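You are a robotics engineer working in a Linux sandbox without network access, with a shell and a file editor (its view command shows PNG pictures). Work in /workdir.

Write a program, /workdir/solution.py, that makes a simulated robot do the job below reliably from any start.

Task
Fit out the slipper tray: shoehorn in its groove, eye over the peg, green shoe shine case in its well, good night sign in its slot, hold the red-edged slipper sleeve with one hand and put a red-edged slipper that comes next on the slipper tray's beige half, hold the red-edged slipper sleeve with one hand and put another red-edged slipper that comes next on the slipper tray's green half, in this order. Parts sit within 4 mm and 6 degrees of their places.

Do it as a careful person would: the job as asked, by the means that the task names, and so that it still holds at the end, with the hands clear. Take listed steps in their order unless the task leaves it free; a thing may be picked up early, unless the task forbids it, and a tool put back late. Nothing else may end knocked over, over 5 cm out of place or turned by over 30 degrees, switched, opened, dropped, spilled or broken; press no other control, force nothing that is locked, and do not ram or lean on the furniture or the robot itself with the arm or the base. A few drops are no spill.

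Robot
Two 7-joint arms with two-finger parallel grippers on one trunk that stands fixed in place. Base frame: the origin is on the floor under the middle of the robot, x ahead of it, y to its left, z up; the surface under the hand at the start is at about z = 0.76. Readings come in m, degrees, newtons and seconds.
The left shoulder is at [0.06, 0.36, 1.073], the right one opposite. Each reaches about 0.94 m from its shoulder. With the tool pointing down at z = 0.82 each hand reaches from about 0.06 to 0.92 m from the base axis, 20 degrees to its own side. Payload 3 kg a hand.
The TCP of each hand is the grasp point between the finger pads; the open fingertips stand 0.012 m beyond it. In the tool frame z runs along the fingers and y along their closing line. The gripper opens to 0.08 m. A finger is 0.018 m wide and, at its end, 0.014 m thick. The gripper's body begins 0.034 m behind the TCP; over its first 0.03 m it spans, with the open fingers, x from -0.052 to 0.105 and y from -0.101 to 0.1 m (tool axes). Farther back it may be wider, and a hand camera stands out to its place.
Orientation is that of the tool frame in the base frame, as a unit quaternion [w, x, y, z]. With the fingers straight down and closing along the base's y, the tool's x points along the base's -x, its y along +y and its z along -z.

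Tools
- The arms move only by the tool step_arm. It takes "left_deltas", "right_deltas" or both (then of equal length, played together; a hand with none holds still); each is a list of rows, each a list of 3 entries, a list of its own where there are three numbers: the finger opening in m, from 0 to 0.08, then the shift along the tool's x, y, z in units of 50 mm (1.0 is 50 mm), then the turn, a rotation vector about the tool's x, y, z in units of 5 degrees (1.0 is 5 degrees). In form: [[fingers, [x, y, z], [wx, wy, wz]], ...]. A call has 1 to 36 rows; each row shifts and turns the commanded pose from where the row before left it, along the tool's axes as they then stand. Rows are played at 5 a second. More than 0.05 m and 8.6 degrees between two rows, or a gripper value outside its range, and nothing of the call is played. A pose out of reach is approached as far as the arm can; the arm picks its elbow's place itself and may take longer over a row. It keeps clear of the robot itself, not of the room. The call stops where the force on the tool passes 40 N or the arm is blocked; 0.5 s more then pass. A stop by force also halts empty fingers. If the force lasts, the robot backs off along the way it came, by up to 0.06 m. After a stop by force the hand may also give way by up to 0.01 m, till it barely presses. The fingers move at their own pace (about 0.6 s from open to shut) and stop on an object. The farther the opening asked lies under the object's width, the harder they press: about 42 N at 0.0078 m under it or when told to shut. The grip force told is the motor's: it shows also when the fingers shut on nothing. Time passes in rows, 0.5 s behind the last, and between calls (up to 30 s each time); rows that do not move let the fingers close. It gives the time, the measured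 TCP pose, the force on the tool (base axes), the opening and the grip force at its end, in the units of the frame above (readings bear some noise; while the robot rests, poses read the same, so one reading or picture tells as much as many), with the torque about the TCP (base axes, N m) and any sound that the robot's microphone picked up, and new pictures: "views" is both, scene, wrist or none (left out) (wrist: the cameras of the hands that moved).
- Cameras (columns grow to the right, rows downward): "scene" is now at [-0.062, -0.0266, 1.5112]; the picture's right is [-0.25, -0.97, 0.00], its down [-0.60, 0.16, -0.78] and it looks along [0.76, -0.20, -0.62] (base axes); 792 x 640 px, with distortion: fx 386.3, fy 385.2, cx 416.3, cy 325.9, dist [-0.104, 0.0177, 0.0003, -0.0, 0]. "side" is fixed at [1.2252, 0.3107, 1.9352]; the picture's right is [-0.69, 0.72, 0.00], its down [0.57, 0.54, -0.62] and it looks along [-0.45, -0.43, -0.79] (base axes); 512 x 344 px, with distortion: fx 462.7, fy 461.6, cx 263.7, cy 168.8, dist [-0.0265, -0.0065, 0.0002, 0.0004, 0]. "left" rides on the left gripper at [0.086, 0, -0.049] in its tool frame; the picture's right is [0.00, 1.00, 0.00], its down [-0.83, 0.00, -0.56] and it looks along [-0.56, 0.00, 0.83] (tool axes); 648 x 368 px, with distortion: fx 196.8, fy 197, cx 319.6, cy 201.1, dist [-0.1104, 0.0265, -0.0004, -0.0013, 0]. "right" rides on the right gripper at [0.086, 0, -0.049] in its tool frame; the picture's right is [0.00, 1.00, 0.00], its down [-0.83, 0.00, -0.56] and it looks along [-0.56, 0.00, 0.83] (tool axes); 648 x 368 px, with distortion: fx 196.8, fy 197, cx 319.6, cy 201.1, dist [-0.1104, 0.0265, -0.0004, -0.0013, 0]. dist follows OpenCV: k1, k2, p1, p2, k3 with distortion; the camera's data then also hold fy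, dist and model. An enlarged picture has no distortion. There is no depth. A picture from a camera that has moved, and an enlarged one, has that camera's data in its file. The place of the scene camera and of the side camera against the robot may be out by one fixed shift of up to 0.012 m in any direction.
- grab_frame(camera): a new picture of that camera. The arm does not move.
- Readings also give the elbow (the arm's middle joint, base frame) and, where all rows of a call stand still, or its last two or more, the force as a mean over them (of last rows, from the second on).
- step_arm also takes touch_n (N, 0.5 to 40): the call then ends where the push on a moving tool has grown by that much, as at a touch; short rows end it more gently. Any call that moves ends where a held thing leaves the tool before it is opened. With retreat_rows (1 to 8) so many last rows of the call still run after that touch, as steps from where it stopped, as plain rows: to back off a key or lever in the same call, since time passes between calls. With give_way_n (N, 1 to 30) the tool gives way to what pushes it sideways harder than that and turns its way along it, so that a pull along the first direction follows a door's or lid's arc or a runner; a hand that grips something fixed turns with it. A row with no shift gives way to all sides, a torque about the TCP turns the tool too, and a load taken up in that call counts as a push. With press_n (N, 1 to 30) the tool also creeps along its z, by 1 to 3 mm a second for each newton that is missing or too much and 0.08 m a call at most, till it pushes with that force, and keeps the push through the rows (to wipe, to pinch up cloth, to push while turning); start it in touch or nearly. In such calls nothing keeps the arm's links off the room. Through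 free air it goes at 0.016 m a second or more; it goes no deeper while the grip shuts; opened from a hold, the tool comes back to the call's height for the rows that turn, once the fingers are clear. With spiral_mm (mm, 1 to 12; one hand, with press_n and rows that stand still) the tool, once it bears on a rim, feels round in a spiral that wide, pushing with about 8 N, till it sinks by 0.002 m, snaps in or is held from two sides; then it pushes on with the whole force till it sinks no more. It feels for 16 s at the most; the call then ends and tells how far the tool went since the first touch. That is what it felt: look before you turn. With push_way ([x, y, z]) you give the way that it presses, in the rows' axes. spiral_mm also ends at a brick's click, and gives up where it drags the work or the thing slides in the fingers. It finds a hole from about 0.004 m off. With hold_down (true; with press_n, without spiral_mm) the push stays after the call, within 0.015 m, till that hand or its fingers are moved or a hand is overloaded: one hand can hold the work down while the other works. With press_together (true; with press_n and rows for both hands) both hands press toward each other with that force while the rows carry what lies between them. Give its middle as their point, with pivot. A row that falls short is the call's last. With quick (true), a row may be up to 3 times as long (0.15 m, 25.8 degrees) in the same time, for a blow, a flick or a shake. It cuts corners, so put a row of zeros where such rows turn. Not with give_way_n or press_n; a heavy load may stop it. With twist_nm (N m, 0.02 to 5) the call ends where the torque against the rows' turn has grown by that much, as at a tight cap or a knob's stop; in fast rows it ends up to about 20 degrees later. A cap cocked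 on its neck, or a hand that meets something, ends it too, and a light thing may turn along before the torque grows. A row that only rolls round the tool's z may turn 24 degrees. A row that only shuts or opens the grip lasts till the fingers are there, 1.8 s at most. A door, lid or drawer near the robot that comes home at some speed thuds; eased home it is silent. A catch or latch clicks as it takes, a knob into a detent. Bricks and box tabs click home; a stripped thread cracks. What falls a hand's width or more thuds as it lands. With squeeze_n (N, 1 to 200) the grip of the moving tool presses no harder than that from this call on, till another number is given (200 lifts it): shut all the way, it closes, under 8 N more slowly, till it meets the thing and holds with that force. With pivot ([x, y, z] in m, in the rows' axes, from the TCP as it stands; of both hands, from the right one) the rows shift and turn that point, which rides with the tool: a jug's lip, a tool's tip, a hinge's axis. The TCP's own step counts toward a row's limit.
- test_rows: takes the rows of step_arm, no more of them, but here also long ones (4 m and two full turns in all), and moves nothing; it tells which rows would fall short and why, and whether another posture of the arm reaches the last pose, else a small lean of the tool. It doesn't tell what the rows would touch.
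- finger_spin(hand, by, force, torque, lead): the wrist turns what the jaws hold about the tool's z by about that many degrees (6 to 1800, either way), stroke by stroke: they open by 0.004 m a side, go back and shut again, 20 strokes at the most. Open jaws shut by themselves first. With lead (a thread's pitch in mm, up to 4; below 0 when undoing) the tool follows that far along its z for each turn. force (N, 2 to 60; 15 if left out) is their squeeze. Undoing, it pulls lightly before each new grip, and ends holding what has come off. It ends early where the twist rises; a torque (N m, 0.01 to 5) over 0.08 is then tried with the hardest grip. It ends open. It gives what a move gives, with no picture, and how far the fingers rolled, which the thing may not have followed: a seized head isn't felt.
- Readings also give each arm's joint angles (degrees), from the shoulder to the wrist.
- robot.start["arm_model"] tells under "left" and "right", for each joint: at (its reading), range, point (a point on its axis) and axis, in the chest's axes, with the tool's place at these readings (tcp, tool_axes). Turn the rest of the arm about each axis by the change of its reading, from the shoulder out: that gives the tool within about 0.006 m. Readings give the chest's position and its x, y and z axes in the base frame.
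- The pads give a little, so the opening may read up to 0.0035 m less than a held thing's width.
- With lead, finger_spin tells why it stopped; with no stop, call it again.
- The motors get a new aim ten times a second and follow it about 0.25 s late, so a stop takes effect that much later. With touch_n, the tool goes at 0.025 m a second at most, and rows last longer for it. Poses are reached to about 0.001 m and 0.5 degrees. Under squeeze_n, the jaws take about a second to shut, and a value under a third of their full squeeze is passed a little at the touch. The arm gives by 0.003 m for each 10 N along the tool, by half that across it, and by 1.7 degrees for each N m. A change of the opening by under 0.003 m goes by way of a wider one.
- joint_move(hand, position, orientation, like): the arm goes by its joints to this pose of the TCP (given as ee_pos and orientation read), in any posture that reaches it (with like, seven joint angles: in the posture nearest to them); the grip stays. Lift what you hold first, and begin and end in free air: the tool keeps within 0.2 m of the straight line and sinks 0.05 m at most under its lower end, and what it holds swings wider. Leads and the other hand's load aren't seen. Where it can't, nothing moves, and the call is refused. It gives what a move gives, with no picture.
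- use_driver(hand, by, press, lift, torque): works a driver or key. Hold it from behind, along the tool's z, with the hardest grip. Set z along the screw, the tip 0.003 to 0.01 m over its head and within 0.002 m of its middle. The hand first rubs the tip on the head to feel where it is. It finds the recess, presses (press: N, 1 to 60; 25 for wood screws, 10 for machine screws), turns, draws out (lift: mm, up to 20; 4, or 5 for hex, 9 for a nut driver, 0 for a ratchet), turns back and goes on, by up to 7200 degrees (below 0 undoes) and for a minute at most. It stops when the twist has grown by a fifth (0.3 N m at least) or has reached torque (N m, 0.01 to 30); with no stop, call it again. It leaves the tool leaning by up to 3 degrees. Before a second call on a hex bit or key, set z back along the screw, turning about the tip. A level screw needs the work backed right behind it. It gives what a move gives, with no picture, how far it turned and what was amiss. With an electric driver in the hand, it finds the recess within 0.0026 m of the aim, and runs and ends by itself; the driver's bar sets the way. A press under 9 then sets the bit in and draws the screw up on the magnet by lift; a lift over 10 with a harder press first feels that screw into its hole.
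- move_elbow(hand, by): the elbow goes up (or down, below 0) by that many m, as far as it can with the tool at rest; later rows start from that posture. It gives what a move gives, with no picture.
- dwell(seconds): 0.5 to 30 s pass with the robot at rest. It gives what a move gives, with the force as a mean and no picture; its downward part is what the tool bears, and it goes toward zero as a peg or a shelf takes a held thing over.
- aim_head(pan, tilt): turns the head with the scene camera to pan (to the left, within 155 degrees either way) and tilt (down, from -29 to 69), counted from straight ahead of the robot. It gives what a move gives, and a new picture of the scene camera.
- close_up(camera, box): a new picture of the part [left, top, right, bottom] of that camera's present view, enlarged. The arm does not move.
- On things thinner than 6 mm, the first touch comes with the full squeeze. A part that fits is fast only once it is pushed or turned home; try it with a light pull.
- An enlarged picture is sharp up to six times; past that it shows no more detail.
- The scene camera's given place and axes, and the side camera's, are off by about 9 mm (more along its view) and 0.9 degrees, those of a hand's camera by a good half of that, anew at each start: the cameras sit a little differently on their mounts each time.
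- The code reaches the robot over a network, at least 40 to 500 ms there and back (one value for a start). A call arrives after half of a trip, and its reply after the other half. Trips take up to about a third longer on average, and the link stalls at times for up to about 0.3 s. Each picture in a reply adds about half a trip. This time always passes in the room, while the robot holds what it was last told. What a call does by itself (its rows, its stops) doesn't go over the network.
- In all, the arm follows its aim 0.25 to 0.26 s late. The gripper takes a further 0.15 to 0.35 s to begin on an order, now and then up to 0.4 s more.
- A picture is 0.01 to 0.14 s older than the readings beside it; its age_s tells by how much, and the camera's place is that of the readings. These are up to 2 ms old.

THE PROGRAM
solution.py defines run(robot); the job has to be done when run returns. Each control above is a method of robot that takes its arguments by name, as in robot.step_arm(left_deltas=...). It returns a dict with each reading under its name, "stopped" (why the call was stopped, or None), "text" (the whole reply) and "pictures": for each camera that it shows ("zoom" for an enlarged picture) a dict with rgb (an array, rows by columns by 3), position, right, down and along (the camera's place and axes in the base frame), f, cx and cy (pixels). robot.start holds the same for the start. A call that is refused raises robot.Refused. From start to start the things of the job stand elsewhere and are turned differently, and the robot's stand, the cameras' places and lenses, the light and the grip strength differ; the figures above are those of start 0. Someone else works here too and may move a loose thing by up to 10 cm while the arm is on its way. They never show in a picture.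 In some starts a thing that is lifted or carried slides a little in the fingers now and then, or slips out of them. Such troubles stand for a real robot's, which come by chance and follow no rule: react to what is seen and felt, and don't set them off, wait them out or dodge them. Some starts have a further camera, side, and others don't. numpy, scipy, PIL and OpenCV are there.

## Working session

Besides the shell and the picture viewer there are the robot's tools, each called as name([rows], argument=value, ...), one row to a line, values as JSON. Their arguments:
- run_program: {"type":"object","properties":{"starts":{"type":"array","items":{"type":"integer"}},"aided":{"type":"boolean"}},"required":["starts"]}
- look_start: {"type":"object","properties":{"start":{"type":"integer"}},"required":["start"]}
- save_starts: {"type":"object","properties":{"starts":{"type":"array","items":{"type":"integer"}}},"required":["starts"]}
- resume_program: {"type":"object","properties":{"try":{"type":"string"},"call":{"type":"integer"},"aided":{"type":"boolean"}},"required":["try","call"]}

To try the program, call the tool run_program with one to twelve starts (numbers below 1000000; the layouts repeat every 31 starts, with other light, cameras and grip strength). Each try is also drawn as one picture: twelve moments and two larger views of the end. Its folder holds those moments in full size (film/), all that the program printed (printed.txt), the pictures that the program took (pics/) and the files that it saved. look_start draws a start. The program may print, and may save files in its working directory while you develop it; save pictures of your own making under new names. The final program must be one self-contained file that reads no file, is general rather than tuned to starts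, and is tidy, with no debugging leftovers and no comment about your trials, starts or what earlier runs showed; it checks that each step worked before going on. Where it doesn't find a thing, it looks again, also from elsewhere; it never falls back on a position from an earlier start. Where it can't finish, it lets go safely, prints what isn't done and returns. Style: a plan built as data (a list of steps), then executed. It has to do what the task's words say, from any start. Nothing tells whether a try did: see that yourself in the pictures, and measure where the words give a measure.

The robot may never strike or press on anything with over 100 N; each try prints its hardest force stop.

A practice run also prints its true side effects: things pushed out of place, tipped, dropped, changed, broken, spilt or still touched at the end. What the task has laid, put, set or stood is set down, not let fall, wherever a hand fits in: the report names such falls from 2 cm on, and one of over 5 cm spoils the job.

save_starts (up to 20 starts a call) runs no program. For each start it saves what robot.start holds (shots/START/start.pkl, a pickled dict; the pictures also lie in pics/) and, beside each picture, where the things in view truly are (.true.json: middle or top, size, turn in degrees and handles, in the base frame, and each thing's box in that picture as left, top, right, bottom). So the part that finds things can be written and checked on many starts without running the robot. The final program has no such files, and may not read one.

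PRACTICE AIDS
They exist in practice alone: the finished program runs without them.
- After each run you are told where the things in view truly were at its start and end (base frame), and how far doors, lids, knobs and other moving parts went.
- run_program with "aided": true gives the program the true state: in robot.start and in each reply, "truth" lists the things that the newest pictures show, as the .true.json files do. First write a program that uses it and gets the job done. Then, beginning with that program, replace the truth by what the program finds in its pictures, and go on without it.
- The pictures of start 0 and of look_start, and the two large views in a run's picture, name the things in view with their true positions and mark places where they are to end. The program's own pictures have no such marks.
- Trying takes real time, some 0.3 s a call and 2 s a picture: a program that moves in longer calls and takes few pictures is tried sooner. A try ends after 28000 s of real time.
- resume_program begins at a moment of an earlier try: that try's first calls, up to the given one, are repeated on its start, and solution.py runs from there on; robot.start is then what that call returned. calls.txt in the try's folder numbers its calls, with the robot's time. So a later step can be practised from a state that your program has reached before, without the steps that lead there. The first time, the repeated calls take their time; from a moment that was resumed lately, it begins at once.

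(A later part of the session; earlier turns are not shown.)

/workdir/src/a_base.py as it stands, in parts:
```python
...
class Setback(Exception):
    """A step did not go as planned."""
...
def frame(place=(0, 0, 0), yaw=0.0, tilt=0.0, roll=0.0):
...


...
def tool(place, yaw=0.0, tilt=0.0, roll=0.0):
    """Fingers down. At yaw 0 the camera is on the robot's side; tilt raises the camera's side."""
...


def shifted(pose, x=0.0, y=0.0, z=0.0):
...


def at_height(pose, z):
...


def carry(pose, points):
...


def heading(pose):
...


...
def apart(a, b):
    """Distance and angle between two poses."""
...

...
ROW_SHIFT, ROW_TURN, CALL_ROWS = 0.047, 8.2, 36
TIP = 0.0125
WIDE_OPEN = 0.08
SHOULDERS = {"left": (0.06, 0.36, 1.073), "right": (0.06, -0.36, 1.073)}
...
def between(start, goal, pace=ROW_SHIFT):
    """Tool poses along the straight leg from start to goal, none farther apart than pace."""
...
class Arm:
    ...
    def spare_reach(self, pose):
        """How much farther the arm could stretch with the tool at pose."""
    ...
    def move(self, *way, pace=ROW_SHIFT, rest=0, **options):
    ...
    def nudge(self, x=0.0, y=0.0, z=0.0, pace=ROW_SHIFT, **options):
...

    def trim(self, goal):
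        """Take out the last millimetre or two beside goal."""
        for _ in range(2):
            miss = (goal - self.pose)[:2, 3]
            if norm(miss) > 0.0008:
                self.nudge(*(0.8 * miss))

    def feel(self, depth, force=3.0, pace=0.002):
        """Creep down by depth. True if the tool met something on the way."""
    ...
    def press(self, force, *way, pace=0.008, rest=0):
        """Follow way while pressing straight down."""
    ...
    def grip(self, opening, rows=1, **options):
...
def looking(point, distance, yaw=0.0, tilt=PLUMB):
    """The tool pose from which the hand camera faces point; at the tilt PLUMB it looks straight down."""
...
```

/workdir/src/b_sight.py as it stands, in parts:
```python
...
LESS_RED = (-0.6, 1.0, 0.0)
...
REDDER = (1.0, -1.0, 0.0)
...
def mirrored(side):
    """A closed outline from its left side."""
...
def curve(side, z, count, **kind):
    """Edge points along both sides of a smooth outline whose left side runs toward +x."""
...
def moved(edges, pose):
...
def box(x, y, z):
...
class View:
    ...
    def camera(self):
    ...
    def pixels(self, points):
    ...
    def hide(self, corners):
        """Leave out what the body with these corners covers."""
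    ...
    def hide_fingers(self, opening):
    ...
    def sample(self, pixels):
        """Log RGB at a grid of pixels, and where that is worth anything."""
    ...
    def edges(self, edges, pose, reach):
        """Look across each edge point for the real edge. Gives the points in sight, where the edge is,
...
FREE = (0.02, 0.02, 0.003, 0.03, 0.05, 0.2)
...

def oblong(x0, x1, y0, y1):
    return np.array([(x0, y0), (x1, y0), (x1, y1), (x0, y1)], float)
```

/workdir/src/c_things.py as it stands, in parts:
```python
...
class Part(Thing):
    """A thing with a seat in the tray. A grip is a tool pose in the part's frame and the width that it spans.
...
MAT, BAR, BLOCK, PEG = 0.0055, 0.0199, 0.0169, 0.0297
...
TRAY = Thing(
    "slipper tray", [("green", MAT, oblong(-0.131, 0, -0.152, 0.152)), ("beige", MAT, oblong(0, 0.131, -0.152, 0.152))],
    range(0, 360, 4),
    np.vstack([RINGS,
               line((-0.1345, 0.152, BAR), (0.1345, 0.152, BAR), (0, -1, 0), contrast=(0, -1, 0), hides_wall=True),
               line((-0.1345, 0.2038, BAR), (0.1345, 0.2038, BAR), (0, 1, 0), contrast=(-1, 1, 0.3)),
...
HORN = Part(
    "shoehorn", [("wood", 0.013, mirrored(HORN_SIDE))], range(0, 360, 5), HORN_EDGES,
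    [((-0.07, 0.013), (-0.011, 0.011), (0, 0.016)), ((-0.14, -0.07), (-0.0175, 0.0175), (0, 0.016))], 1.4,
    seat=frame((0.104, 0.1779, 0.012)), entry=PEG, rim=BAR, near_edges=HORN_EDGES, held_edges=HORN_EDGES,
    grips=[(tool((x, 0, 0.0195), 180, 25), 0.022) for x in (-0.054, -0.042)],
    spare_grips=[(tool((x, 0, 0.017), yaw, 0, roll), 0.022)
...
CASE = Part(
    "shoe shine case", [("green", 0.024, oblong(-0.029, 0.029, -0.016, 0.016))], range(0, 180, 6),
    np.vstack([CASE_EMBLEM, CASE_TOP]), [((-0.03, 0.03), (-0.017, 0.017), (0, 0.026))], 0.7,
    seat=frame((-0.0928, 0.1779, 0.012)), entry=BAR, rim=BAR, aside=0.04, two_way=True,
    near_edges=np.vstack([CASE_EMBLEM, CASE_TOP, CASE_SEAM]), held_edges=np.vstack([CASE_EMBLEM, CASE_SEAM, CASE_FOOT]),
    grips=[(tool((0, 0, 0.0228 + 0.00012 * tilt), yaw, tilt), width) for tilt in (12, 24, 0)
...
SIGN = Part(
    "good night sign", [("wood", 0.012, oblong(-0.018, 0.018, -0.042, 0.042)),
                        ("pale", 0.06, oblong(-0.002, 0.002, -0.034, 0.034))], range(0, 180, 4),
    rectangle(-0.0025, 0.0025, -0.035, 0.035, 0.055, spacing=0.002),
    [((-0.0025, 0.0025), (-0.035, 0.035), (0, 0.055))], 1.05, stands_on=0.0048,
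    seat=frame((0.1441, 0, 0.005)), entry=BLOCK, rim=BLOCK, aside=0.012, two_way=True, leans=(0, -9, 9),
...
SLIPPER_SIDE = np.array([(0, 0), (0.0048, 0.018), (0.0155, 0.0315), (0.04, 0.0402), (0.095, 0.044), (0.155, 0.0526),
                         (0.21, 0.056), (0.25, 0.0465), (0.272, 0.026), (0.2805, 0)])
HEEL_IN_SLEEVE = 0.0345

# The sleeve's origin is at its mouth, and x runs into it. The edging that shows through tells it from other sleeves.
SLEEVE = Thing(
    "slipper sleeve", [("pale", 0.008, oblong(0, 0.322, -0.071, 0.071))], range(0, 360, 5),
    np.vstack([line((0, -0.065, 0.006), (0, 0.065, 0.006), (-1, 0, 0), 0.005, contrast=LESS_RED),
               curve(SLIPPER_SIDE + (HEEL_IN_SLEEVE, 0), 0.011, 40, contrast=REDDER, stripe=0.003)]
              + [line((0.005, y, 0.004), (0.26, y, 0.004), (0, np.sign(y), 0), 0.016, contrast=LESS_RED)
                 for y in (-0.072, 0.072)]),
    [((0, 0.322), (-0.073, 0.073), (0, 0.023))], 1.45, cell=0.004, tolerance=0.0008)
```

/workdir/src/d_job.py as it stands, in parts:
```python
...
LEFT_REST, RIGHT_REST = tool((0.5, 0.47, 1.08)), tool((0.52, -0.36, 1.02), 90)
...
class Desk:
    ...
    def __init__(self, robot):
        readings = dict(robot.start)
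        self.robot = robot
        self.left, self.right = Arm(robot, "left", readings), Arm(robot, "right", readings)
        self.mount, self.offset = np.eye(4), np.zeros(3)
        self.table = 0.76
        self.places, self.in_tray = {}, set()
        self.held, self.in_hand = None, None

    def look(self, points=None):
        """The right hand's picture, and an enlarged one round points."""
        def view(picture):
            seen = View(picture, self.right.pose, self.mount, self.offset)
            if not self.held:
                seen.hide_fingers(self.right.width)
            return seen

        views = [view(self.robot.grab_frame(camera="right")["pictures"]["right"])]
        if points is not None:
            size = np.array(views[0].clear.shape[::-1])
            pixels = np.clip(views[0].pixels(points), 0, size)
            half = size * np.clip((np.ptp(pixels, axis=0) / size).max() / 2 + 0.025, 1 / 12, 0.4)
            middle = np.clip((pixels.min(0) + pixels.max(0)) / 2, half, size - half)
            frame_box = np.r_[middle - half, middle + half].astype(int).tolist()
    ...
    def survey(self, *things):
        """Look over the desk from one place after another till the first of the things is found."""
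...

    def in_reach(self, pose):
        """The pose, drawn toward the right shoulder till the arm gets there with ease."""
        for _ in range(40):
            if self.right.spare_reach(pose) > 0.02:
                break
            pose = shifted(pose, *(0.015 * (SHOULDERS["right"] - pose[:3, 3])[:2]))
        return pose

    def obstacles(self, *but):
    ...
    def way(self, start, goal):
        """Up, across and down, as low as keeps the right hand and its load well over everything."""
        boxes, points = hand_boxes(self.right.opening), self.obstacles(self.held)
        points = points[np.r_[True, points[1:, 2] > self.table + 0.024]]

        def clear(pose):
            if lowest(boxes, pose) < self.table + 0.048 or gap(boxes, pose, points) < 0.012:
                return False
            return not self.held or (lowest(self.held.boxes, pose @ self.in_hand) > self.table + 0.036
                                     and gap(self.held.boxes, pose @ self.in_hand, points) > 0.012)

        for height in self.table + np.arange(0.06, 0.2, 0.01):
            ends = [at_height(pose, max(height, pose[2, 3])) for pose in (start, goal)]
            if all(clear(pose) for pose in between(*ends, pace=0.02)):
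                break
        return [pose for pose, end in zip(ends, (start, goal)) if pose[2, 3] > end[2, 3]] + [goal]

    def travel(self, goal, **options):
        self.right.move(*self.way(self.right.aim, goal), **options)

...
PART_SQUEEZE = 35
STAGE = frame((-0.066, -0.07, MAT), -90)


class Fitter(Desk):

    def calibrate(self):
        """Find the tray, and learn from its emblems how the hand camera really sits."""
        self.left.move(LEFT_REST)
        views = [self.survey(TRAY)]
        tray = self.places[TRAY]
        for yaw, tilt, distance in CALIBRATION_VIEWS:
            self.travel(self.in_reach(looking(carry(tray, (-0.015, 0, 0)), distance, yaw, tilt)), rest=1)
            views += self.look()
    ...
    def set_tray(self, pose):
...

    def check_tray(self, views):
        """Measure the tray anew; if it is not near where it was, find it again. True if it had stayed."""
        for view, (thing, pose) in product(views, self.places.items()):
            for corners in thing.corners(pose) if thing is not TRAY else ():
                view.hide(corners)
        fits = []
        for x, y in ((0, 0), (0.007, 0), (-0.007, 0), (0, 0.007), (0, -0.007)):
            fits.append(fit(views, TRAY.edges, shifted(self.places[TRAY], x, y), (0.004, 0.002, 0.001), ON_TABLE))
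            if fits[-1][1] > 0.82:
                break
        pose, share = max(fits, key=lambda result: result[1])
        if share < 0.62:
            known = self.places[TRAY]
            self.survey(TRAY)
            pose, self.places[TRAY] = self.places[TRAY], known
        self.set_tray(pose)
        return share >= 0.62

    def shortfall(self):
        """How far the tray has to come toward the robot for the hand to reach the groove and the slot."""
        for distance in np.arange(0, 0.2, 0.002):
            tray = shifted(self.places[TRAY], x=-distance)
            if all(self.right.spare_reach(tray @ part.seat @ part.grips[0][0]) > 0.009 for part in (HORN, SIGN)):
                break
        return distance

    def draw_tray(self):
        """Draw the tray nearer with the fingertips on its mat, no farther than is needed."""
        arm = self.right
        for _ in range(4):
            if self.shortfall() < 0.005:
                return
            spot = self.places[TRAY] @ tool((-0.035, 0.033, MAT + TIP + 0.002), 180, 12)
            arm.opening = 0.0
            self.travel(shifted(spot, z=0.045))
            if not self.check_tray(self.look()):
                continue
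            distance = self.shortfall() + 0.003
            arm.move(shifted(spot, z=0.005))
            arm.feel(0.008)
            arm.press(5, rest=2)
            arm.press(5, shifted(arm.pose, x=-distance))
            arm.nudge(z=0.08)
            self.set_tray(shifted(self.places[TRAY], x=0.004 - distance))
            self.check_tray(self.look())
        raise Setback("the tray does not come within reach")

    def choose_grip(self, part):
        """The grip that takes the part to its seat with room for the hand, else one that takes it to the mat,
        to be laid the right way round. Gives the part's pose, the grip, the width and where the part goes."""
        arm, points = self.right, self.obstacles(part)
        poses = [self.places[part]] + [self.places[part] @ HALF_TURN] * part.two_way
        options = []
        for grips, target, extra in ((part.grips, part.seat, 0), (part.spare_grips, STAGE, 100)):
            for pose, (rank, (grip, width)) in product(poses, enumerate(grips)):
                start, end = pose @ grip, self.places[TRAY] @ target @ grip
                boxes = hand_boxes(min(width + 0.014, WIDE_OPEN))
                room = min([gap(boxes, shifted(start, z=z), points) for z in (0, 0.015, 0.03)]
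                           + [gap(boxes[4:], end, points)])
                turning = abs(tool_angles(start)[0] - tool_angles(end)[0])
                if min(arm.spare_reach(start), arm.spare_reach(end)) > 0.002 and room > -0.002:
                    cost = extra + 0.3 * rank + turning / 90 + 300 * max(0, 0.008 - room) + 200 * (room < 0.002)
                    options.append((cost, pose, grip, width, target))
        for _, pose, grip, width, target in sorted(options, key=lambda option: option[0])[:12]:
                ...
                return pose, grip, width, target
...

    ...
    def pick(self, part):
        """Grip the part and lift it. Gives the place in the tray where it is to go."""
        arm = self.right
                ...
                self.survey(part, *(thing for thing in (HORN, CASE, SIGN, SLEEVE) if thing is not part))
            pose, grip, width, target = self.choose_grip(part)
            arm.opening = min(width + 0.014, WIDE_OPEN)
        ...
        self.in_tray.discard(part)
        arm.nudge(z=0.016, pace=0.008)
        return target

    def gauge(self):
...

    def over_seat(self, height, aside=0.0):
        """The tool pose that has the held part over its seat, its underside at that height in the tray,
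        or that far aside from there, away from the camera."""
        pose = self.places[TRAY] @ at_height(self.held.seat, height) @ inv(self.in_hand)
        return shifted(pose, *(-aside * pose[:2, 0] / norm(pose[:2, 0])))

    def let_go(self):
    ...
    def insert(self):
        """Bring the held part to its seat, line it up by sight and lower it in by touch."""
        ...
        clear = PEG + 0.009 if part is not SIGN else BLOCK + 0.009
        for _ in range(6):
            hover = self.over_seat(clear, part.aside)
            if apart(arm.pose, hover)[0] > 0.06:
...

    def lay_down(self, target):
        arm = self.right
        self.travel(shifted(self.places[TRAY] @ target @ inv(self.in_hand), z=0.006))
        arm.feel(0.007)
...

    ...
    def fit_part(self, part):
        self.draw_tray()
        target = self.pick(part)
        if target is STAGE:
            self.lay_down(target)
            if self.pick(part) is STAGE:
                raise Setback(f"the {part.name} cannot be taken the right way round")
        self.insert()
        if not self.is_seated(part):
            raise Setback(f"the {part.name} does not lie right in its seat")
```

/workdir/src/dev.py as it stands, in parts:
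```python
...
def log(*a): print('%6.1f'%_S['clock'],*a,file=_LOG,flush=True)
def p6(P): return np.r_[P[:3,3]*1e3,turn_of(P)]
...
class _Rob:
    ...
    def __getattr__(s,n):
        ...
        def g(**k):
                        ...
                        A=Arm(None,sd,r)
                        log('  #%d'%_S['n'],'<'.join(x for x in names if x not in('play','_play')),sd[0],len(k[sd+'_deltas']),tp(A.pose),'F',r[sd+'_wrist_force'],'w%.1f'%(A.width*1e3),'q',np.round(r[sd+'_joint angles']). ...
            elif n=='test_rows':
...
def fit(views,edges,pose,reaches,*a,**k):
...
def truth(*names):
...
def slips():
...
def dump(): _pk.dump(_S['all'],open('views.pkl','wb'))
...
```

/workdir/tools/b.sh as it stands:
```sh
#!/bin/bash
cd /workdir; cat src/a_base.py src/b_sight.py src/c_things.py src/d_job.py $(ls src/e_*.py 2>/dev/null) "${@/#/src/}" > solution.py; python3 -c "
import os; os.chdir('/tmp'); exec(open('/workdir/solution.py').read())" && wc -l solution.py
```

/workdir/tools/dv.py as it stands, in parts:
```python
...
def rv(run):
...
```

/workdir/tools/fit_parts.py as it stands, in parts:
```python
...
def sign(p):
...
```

```bash
cd /workdir; python3 - <<'E'
import re
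def sub(f,a,b,n=1):
    s=open(f).read(); assert s.count(a)>=1,(f,a); open(f,'w').write(s.replace(a,b) if n==0 else s.replace(a,b,n))
B='src/b_sight.py';C='src/c_things.py';D='src/d_job.py';A='src/a_base.py'
sub(A,'''    def trim(self, goal):
        """Take out the last millimetre or two beside goal."""
        for _ in range(2):
            miss = (goal - self.pose)[:2, 3]
''','''    def trim(self, goal):
        """Take out the last millimetre or two to goal."""
        for _ in range(2):
            miss = (goal - self.pose)[:3, 3]
''')
sub(B,'''def oblong(''','''def scan(view, edges, pose, span, turns=(0,), cell=0.001):
    """Slide edges of one height and contrast to where they stand out most, within span (x, y) of pose."""
    margin, size = int(norm(edges[:, :2], axis=1).max() / cell) + 5, (2 * np.array(span) / cell).astype(int)
    x, y = np.meshgrid(*(cell * (np.arange(count + 2 * margin) - margin - count // 2) for count in size), indexing="ij")
    tones, clear = view.sample(view.pixels(carry(pose, np.stack([x, y, 0 * x + edges[0, 2]], -1))))
    plan = np.where(clear, tones @ edges[0, 12:15], np.nan)

    def at(point):
        row, column = margin + np.round(point[:2] / cell).astype(int)
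        return plan[row:row + size[0], column:column + size[1]]

    results = []
    for turn in turns:
        score = np.zeros(size)
        for point, outward, stripe in ((row[:3], 2.5 * cell * row[3:6], row[15]) for row in moved(edges, frame(yaw=turn))):
            step = at(point) - np.maximum(at(point - outward), at(point + outward)) if stripe else at(point - outward) - at(point + outward)
            score += np.nan_to_num(np.tanh(step / 0.1))
        row, column = np.unravel_index(score.argmax(), score.shape)
        results.append((score.max(), frame((x[margin + row, 0], y[0, margin + column], 0), turn)))
    return pose @ max(results, key=lambda result: result[0])[1]


def redness(view, points):
    tones, _ = view.sample(view.pixels(points)[None])
    return tones[0] @ REDDER


def oblong(''')
sub(C,'''HEEL_IN_SLEEVE = 0.0345
''','''HEEL_IN_SLEEVE = 0.0345

# A slipper's origin is where its heel is gripped, and x runs toward the toe.
SOLE = 0.0066
INSOLE_SIDE = np.array([(-0.0088, 0), (-0.006, 0.0145), (0, 0.0242), (0.01, 0.0326), (0.02, 0.0368), (0.04, 0.0392),
                        (0.06, 0.0402), (0.085, 0.042), (0.12, 0.047)])
HEEL = curve(INSOLE_SIDE[:7], SOLE, 18, contrast=LESS_RED)
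INSOLE = curve(INSOLE_SIDE, SOLE, 36, contrast=LESS_RED)
BEIGE_SLIPPER, GREEN_SLIPPER = (Part(
    f"slipper for the {half} half", [("pale", SOLE, mirrored(SLIPPER_SIDE) - (0.012, 0))], range(0, 360, 5), INSOLE,
    [((-0.016, 0.1), (-0.048, 0.048), (0, 0.008)), ((0.1, 0.272), (-0.06, 0.06), (0, 0.016))], 1.2, cell=0.004,
    tolerance=0.0004, seat=frame((x, -0.132, MAT), 90)) for half, x in (("beige", 0.0655), ("green", -0.0655)))
''')
sub(D,'''    def in_reach(self, pose):
        """The pose, drawn toward the right shoulder till the arm gets there with ease."""
        for _ in range(40):
            if self.right.spare_reach(pose) > 0.02:
                break
            pose = shifted(pose, *(0.015 * (SHOULDERS["right"] - pose[:3, 3])[:2]))
        return pose
''','''    def in_reach(self, pose, spare=0.02):
        """The pose, drawn toward the right shoulder till the arm gets there with reach to spare."""
        for _ in range(200):
            if self.right.spare_reach(pose) >= spare:
                break
            pose = shifted(pose, *(0.003 * (SHOULDERS["right"] - pose[:3, 3])[:2]))
        return pose
''')
sub(D,'''        for height in self.table + np.arange(0.06, 0.2, 0.01):
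            ends = [at_height(pose, max(height, pose[2, 3])) for pose in (start, goal)]
            if all(clear(pose) for pose in between(*ends, pace=0.02)):
                break
        return [pose for pose, end in zip(ends, (start, goal)) if pose[2, 3] > end[2, 3]] + [goal]
''','''        for height in self.table + np.arange(0.06, 0.2, 0.01):
            ends = [at_height(pose, max(height, pose[2, 3])) for pose in (start, goal)]
            spare = min(0.015, *map(self.right.spare_reach, ends))
            if all(clear(self.in_reach(pose, spare)) for pose in between(*ends, pace=0.02)):
                break
        across = [self.in_reach(pose, spare) for pose in between(*ends, pace=0.9 * ROW_SHIFT)]
        return ends[:1] * (ends[0][2, 3] > start[2, 3] + 0.001) + across + [goal] * (ends[1][2, 3] > goal[2, 3] + 1e-6)
''')
s=open(D).read()
a=s.index('    def shortfall'); b=s.index('    def choose_grip')
s=s[:a]+'''    def shortfall(self):
        """How far the tray has to come toward the robot for the hand to reach its far side."""
        for distance in np.arange(0, 0.2, 0.001):
            tray = shifted(self.places[TRAY], x=-distance)
            if all(self.right.spare_reach(tray @ pose) > 0.009 for pose in FAR_REACHES):
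                break
        return distance

    def draw_tray(self):
        """Draw the tray nearer with the fingertips on its mat, no farther than is needed."""
        arm, lag = self.right, 0.007
        for _ in range(5):
            if self.shortfall() < 0.005:
                return
            spot = self.places[TRAY] @ tool((-0.035, 0.033, MAT + TIP + 0.002), 180, 12)
            arm.opening = 0.0
            self.travel(shifted(spot, z=0.045))
            if not self.check_tray(self.look()):
                continue
            before, distance = self.places[TRAY], self.shortfall()
            arm.move(shifted(spot, z=0.005))
            arm.feel(0.008)
            arm.press(5, rest=2)
            arm.press(5, shifted(arm.pose, x=-distance - lag))
            arm.nudge(z=0.08)
            self.set_tray(shifted(before, x=-distance))
            self.check_tray(self.look())
            lag = np.clip(lag + distance - (before - self.places[TRAY])[0, 3], 0, 0.012)
        raise Setback("the tray does not come within reach")

'''+s[b:]
open(D,'w').write(s)
sub(D,'''STAGE = frame((-0.066, -0.07, MAT), -90)
''','''STAGE = frame((-0.066, -0.07, MAT), -90)
FAR_REACHES = [HORN.seat @ HORN.grips[0][0], SIGN.seat @ SIGN.grips[0][0], BEIGE_SLIPPER.seat @ tool((0, 0, TIP), roll=-4)]
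''')
sub(D,'''                if min(arm.spare_reach(start), arm.spare_reach(end)) > 0.002 and room > -0.002:
                    cost = extra + 0.3 * rank + turning / 90 + 300 * max(0, 0.008 - room) + 200 * (room < 0.002)
''','''                spare = min(map(arm.spare_reach, (start, end, set_aside(shifted(end, z=0.03), part.aside))))
                if spare > 0.002 and room > -0.002:
                    cost = extra + 0.3 * rank + turning / 90 + 300 * max(0, 0.008 - room) + 200 * (room < 0.002)
                    cost += 100 * max(0, 0.02 - spare)
''')
sub(D,'''    def over_seat(self, height, aside=0.0):
        """The tool pose that has the held part over its seat, its underside at that height in the tray,
        or that far aside from there, away from the camera."""
        pose = self.places[TRAY] @ at_height(self.held.seat, height) @ inv(self.in_hand)
        return shifted(pose, *(-aside * pose[:2, 0] / norm(pose[:2, 0])))
''','''    def over_seat(self, height):
        """The tool pose that has the held part over its seat, its underside at that height in the tray."""
        return self.places[TRAY] @ at_height(self.held.seat, height) @ inv(self.in_hand)
''')
sub(D,'hover = self.over_seat(clear, part.aside)','hover = set_aside(self.over_seat(clear), part.aside)')
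sub(D,'for _ in range(6):\n            hover','for _ in range(8):\n            hover')
sub(D,'''class Fitter(Desk):
''','''def set_aside(pose, distance):
    """The tool pose, shifted level and away from its camera."""
    return shifted(pose, *(-distance * pose[:2, 0] / norm(pose[:2, 0])))


class Fitter(Desk):
    """Seats the shoehorn, the case and the sign."""
''')
sub(D,'''        if share < 0.62:
            known = self.places[TRAY]
            self.survey(TRAY)
            pose, self.places[TRAY] = self.places[TRAY], known
        self.set_tray(pose)
''','''        if share < 0.62:
            if not may_travel:
                return False
            known = self.places[TRAY]
            try:
                self.survey(TRAY)
                pose = self.places[TRAY]
            finally:
                self.places[TRAY] = known
        self.set_tray(pose)
''')
sub(D,'def check_tray(self, views):','def check_tray(self, views, may_travel=True):')
sub(D,'''        self.draw_tray()
        target = self.pick(part)
        if target is STAGE:
            self.lay_down(target)
            if self.pick(part) is STAGE:
                raise Setback(f"the {part.name} cannot be taken the right way round")
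        self.insert()
''','''        if not self.held:
            self.draw_tray()
            self.pick(part)
        if self.target is STAGE:
            self.lay_down()
            self.pick(part)
        if self.target is STAGE:
            raise Setback(f"the {part.name} cannot be taken the right way round")
        self.insert()
''')
sub(D,'"""Grip the part and lift it. Gives the place in the tray where it is to go."""','"""Grip the part and lift it."""')
sub(D,'pose, grip, width, target = self.choose_grip(part)','pose, grip, width, self.target = self.choose_grip(part)')
sub(D,'''        arm.nudge(z=0.016, pace=0.008)
        return target
''','''        arm.nudge(z=0.016, pace=0.008)
''')
sub(D,'def lay_down(self, target):','def lay_down(self):')
sub(D,'self.places[TRAY] @ target @ inv(self.in_hand), z=0.006','self.places[TRAY] @ STAGE @ inv(self.in_hand), z=0.006')
sub(D,'''        self.held, self.in_hand = None, None
''','''        self.held, self.in_hand, self.held_width, self.target = None, None, 0.0, None
''')
E
cat > src/e_slippers.py <<'E'


# ---------------------------------------------------------------- the slippers

# In the frame of the sleeve as it first lay: where its film is pinched, and where that pinch is then held,
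# raised to make the mouth gape and drawn back to make room in front of it.
FILM_PINCH = tool((0.284, 0, 0.045), 180)
FILM_HELD = tool((0.354, 0, 0.11), 180)
HEEL_INSIDE, HEEL_OUTSIDE, HEEL_CLEAR = 0.112, 0.022, -0.262
HEEL_GRIP = tool((0.003, 0, TIP))
HEEL_SQUEEZE, HANGING = 22, 0.165
BESIDE_HEEL = box((0.004, 0.01, 0.016), (-0.052, 0.052), (0,))
SAGGING = (0.01, 0.01, 0.0005, 0.005, 0.05, 0.2)
LYING = (0.01, 0.01, 0.01, 0.03, 0.1, 0.2)
DANGLING = (0.005, 0.002, 0.003, 0.05, 0.3, 0.1)


class Job(Fitter):
    """Also lays out the slippers."""

    def __init__(self, robot):
        super().__init__(robot)
        self.sleeve_home, self.heel = None, None

    @property
    def holds_sleeve(self):
        return self.left.opening == 0 and self.left.width > 0.0007

    def find_sleeve(self):
        if SLEEVE not in self.places:
            self.survey(SLEEVE)
        for _ in range(2):
            self.travel(self.in_reach(self.places[SLEEVE] @ tool((0.03, 0, 0.2), 180, 42)), rest=1)
            pose = self.spot(self.look()[0], SLEEVE)
            if pose is not None:
                self.places[SLEEVE] = pose
                return pose
            self.survey(SLEEVE)
        raise Setback("the slipper sleeve cannot be made out")

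    def hold_sleeve(self):
        """Pinch the sleeve's closed end with the left hand and raise it."""
        arm = self.left
        arm.opening, self.right.opening = 0.03, 0.0
        if arm.pose[2, 3] < LEFT_REST[2, 3] - 0.01:
            arm.move(at_height(arm.aim, self.table + 0.2), LEFT_REST)
        sleeve = self.find_sleeve()
        arm.move(shifted(sleeve @ FILM_PINCH, z=0.1), sleeve @ FILM_PINCH)
        now, share = fit(self.look(), SLEEVE.edges, sleeve, (0.008, 0.004, 0.002), tolerance=SLEEVE.tolerance)
        if share < 0.4 or apart(now, sleeve)[0] > 0.01:
            raise Setback("the slipper sleeve does not lie where it was seen")
        arm.feel(0.035, pace=0.004)
        arm.press(6, rest=4)
        arm.opening = 0.0
        arm.press(6, rest=6)
        if self.sleeve_home is None:
            self.sleeve_home = sleeve
        goal = self.sleeve_home @ FILM_HELD
        arm.move(at_height(0.7 * arm.aim + 0.3 * shifted(arm.aim, *(goal - arm.aim)[:3, 3]), goal[2, 3]), goal, pace=0.015)
        if not self.holds_sleeve:
            raise Setback("the left hand did not get hold of the sleeve")
        self.heel = self.sleeve_home @ frame((HEEL_INSIDE, 0, 0))

    def along_sleeve(self, pose):
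        return (inv(self.sleeve_home) @ pose)[0, 3]

    def find_heel(self):
        """Look down on the heel of the next slipper, first where it is expected. Gives the pictures."""
        self.right.opening = 0.0
        for guess in [self.heel] + [self.sleeve_home @ frame((x, 0, 0)) for x in (0.08, -0.04, -0.16)]:
            guess = frame((*guess[:2, 3], self.table + SOLE / 2), heading(guess))
            self.travel(self.in_reach(guess @ tool((-0.05, 0, 0.11), 180, 30)), rest=1)
            views = self.look(carry(guess, box((-0.05, 0.09), (-0.06, 0.06), (0,))))
            pose = scan(views[0], HEEL, guess, (0.08, 0.06), range(-24, 25, 6))
            pose, share = fit(views, HEEL, pose, (0.004, 0.002), SAGGING, tolerance=0.0006)
            if share > 0.7:
                self.heel = frame(pose[:3, 3], heading(pose))
                return views
        raise Setback("no slipper's heel is to be seen")

    def is_bare(self, view):
        """Whether the heel lies clear of the film, with room for the fingers beside it."""
        floor = at_height(self.heel, self.table)
        beside = np.median(redness(view, carry(floor, BESIDE_HEEL)).reshape(-1, 2), axis=0)
        return self.along_sleeve(self.heel) < 0 or (self.along_sleeve(self.heel) < 0.06 and beside.min() > 0.45)

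    def drag_heel(self):
        """Reach into the sleeve's mouth, press on the heel with shut fingers and draw it out."""
        arm, heel = self.right, at_height(self.heel, self.table)
        distance = max(self.along_sleeve(heel) - HEEL_OUTSIDE, 0.02) + 0.005
        arm.move(heel @ tool((-0.065, 0, 0.038), 180, 30))
        arm.move(heel @ tool((0.014, 0, 0.038), 180, 30), pace=0.012)
        arm.feel(0.025, force=2)
        arm.press(7, rest=4)
        arm.press(7, shifted(arm.aim, *(-distance * self.sleeve_home[:3, 0])), pace=0.006)
        arm.move(shifted(arm.aim, *(heel[:3, :3] @ (-0.01, 0, 0.02))), pace=0.01)
        self.heel = shifted(heel, *(-distance * self.sleeve_home[:3, 0]))
        if not self.holds_sleeve:
            raise Setback("the sleeve slipped out of the left hand")

    def pinch_heel(self, slipper, views):
        """Take the heel by its sides, low enough to hold it and high enough to miss what lies under it."""
        arm = self.right
        arm.opening = WIDE_OPEN
        self.travel(self.heel @ shifted(HEEL_GRIP, x=-0.01, z=0.05), rest=1)
        views = views + self.look(carry(self.heel, HEEL[:, :3]))
        pose, share = fit(views, HEEL, self.heel, (0.005, 0.003, 0.0015), LYING, tolerance=0.0004)
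        if share < 0.6:
            raise Setback("the heel does not stay where it is seen")
        self.heel = frame(pose[:3, 3], heading(pose))
        goal = shifted(self.heel @ HEEL_GRIP, z=-0.0015)
        arm.move(shifted(goal, z=0.011), pace=0.02)
        arm.trim(shifted(goal, z=0.011))
        arm.feel(0.011, pace=0.0015)
        if arm.pose[2, 3] > goal[2, 3] + 0.004:
            raise Setback("the fingers met something on their way down to the heel")
        arm.grip(0.0, rows=4, squeeze_n=HEEL_SQUEEZE)
        if not 0.05 < arm.width < 0.072:
            raise Setback("the fingers did not close on the heel")
        self.held, self.in_hand, self.held_width = slipper, inv(HEEL_GRIP), arm.width
        self.places.pop(slipper, None)
        self.in_tray.discard(slipper)

    def draw_out(self):
        """Lift the heel, going backward till the toe has left the sleeve."""
        arm, start = self.right, self.right.aim @ self.in_hand
        place = inv(self.sleeve_home) @ start
        back = max(place[0, 3] - HEEL_CLEAR, 0) * (abs(place[1, 3]) < 0.07)
        for share, rise, pace in ((0.035, 0.015, 0.008), (0.45, 0.07, 0.015), (1, HANGING, 0.02)):
            arm.move(shifted(start @ HEEL_GRIP, *(-share * back * self.sleeve_home[:2, 0]), rise), pace=pace)

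    def over_half(self, height, ahead=0.0):
        """The tool pose that has the held heel over its place, leaning no more than the reach asks for."""
        for roll in range(0, -10, -1):
            pose = self.places[TRAY] @ self.held.seat @ frame((ahead, 0, height), roll=roll) @ inv(self.in_hand)
            if self.right.spare_reach(pose) > 0.01:
                break
        return pose

    def gauge_slipper(self, droop):
        """Measure how the slipper is shifted and turned in the fingers, and where the tray is."""
        arm = self.right
        expected = arm.pose @ self.in_hand @ frame(tilt=droop)
        views = self.look(carry(expected, INSOLE[:, :3]))
        for view in views:
            view.hide_fingers(arm.width)
        pose, share = fit(views, INSOLE, expected, (0.01, 0.005, 0.003, 0.0015), DANGLING, tolerance=0.0006)
        if share > 0.5:
            change = inv(arm.pose @ self.in_hand) @ pose
            self.in_hand = self.in_hand @ frame((*change[:2, 3], 0), heading(change))
        for view, corners in product(views, self.held.corners(pose)):
            view.hide(corners)
        self.check_tray(views, may_travel=False)

    def spread(self):
        """Let the hanging slipper down on its half of the mat, toe first."""
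        arm = self.right
        arm.move(self.over_half(HANGING, 0.02), pace=0.025, rest=2)
        self.gauge_slipper(20)
        arm.move(self.over_half(0.11, 0.02), self.over_half(0.06, 0.006), self.over_half(0.008), pace=0.015, rest=1)
        self.gauge_slipper(2)
        arm.move(self.over_half(0.005), pace=0.004)
        arm.trim(self.over_half(0.005))
        arm.feel(0.005, force=2, pace=0.0015)
        slipper, self.heel = self.held, arm.pose @ self.in_hand
        arm.grip(WIDE_OPEN, rows=3)
        self.held, self.places[slipper] = None, self.heel
        self.in_tray.add(slipper)
        arm.nudge(z=0.05, pace=0.02)

    def lies_right(self, slipper):
        seat = self.places[TRAY] @ slipper.seat
        self.travel(self.in_reach(looking(carry(seat, (0.1, 0, 0)), 0.24, 90, 20)), rest=1)
        views = self.look(carry(seat, INSOLE[:, :3]))
        pose, share = fit(views, INSOLE, self.places[slipper], (0.008, 0.004, 0.002), FREE, slipper.tolerance)
        self.places[slipper] = self.heel = pose
        self.check_tray(views)
        off = inv(self.places[TRAY] @ slipper.seat) @ self.places[slipper]
        return share > 0.6 and norm(carry(off, (0.13, 0, 0))[:2] - (0.13, 0)) < 0.004 and abs(heading(off)) < 3

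    def lay_slipper(self, slipper):
        if not self.holds_sleeve:
            self.hold_sleeve()
        if not self.held:
            for _ in range(4):
                views = self.find_heel()
                if self.is_bare(views[0]):
                    break
                self.drag_heel()
            else:
                raise Setback("the heel does not come out of the sleeve")
            self.pinch_heel(slipper, views)
            self.draw_out()
        self.spread()
        if not self.lies_right(slipper):
            raise Setback(f"the {slipper.name} does not lie right")
        self.heel = self.sleeve_home @ frame((0.07, 0, 0))

    def return_sleeve(self):
        """Lay the empty sleeve down where it was."""
        arm = self.left
        if self.holds_sleeve:
            arm.move(at_height(self.sleeve_home @ FILM_PINCH, arm.aim[2, 3]), self.sleeve_home @ FILM_PINCH, pace=0.015)
            arm.feel(0.026, pace=0.004)
            arm.grip(0.04, rows=3)
            arm.nudge(z=0.1)

    def regroup(self):
        """After a setback: note what the right hand has lost, and get it clear."""
        arm = self.right
        if self.held and arm.width < self.held_width - 0.006:
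            if self.held in (BEIGE_SLIPPER, GREEN_SLIPPER):
                self.heel = arm.pose @ self.in_hand
            self.held = None
        if not self.held and arm.opening == 0 and arm.width > 0.0007:
            arm.grip(min(arm.width + 0.012, WIDE_OPEN), rows=3)
        if not self.held:
            arm.move(at_height(arm.aim, max(arm.aim[2, 3], self.table + 0.09)), pace=0.02)

    def withdraw(self):
        """Bring both hands clear."""
        self.return_sleeve()
        self.left.move(at_height(self.left.aim, LEFT_REST[2, 3]))
        self.travel(RIGHT_REST)


# ---------------------------------------------------------------- the plan

@dataclass
class Step:
    text: str
    action: callable
    arguments: tuple = ()
    tries: int = 5


PLAN = [
    Step("find the slipper tray", Job.calibrate, tries=3),
    Step("put the shoehorn in its groove, eye over the peg", Job.fit_part, (HORN,)),
    Step("put the shoe shine case in its well", Job.fit_part, (CASE,)),
    Step("put the good night sign in its slot", Job.fit_part, (SIGN,)),
    Step("hold the sleeve and put a slipper on the beige half", Job.lay_slipper, (BEIGE_SLIPPER,)),
    Step("hold the sleeve and put a slipper on the green half", Job.lay_slipper, (GREEN_SLIPPER,)),
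]


def carry_out(job, step):
    """Try the step till it has worked. False if it never does."""
    for attempt in range(step.tries):
        try:
            if attempt:
                job.regroup()
            step.action(job, *step.arguments)
            return True
        except (Setback, job.robot.Refused) as setback:
            print(f"{step.text}: {setback}")
    return False


def run(robot):
    job = Job(robot)
    for number, step in enumerate(PLAN):
        if not carry_out(job, step):
            print("Not done:", "; ".join(rest.text for rest in PLAN[number:]))
            break
    else:
        print("The slipper tray is fitted out.")
    carry_out(job, Step("bring the hands clear", Job.withdraw, tries=3))
E
cat > src/t_all.py <<'E'
_run0=run; _print0=print
def print(*a): log('PRINT',*a); _print0('%.0fs'%_S['clock'],*a)
_co0=carry_out
def carry_out(job,step):
    log('==',step.text); r=_co0(job,step); _S['job']=job
    if 'slipper on' in step.text: slips()
    return r
def _wrap(name):
    f=getattr(Job,name)
    def g(self,*a,**k):
        r=f(self,*a,**k)
        log('  --',name,r if isinstance(r,(bool,np.bool_)) else '', 'heel',None if self.heel is None else p6(self.heel))
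        if name in('find_heel','lies_right','gauge_slipper'): slips()
        return r
    setattr(Job,name,g)
for _n in ('find_heel','is_bare','pinch_heel','lies_right','gauge_slipper'): _wrap(_n)
_red0=redness
def redness(v,p):
    r=_red0(v,p); log('    redness',np.round(r*100)); return r
def run(robot):
    _S['lag']=0
    try: _run0(_Rob(robot))
    except Exception: log(_tb.format_exc()); _print0(_tb.format_exc())
    _print0('clock',_S['clock']); dump()
E
python3 - <<'E'
f='/workdir/src/dev.py'; s=open(f).read()
s=s.replace("'w%.1f'%(A.width*1e3),","'w%.1f/%.1f'%(r['left_grip_width']*1e3,r['right_grip_width']*1e3),")
open(f,'w').write(s)
E
tools/b.sh dev.py t_all.py
cat > /tmp/m.py <<'E'
exec(open('/workdir/tools/dv.py').read())
class A(Arm):
    def __init__(s,side): s.side=side
R=A('right')
for r in (-4,0,4): print(r,R.spare_reach(frame((0.79,-0.3,0.76))@BEIGE_SLIPPER.seat@tool((0,0,TIP),roll=r)))
SAGGING = (0.01, 0.01, 0.0005, 0.005, 0.05, 0.2)
for run,ns in (('024_start13',(39,41,49)),('024_start18',(31,33,41))):
  for n in ns:
    V=[v for v in rv(run) if v.n==n]; T=max(V[0].truth['red-edged slipper'],key=lambda t:t['centre'][2]-0.01*t['centre'][1]); cs=np.array(T['corners']); h=(cs[0]+cs[3])/2
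    g=frame((h[0]+0.02,h[1]-0.03,0.7633),90); t=time.time()
    P=scan(V[0],HEEL,g,(0.08,0.06),range(-24,25,6)); t=time.time()-t
    Q,sh=fit(V,HEEL,P,(0.004,0.002),SAGGING,tolerance=0.0006)
    print(run,n,h*1e3,p6(P),p6(Q),round(sh,2),'%.2fs'%t,redness(V[0],carry(at_height(Q,0.76),box((0.004, 0.01, 0.016), (-0.052, 0.052), (0,)))))
E
python3 /tmp/m.py
```

```text
1358 solution.py
-4 0.016019006035893235
0 0.002821283538336883
4 -0.011010405543604551
024_start13 39 [588.   33.5 770.5] [588.   34.5 763.3   0.    0.   90. ] [588.24  34.09 763.44   2.49  -2.5   88.9 ] 0.97 0.03s [0.04 0.05 0.02 0.06 0.   0.04]
024_start13 41 [588.   33.5 770.5] [585.   34.5 763.3   0.    0.   84. ] [584.97  33.84 763.53   2.68  -2.98  82.91] 0.83 0.03s [0.04 0.05 0.06 0.05 0.07 0.05]
024_start13 49 [588.  -37.5 764.5] [593.  -38.5 763.3   0.    0.   96. ] [588.33 -36.98 763.22  -1.46   1.32  89.86] 0.97 0.03s [0.7  0.56 0.58 0.54 0.56 0.48]
024_start18 31 [590.   77.5 770. ] [590.   77.5 763.3   0.    0.   90. ] [590.03  76.7  763.4    1.8   -1.8   89.56] 0.97 0.03s [0.05 0.04 0.03 0.04 0.03 0.05]
024_start18 33 [590.   77.5 770. ] [590.   76.5 763.3   0.    0.   90. ] [589.98  76.44 763.54   4.15  -4.14  89.76] 0.94 0.03s [ 0.05  0.03  0.05  0.04 -0.06  0.04]
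024_start18 41 [588.   -8.5 771. ] [588.   -8.5 763.3   0.    0.   90. ] [587.79 -11.29 763.25  -0.98   0.97  89.17] 0.89 0.04s [0.11 0.26 0.05 0.05 0.04 0.05]
```

```bash
cd /workdir; sed -i 's/beside.min() > 0.45/beside.min() > 0.3/' src/e_slippers.py; tools/b.sh dev.py t_all.py
```

```text
1358 solution.py
```

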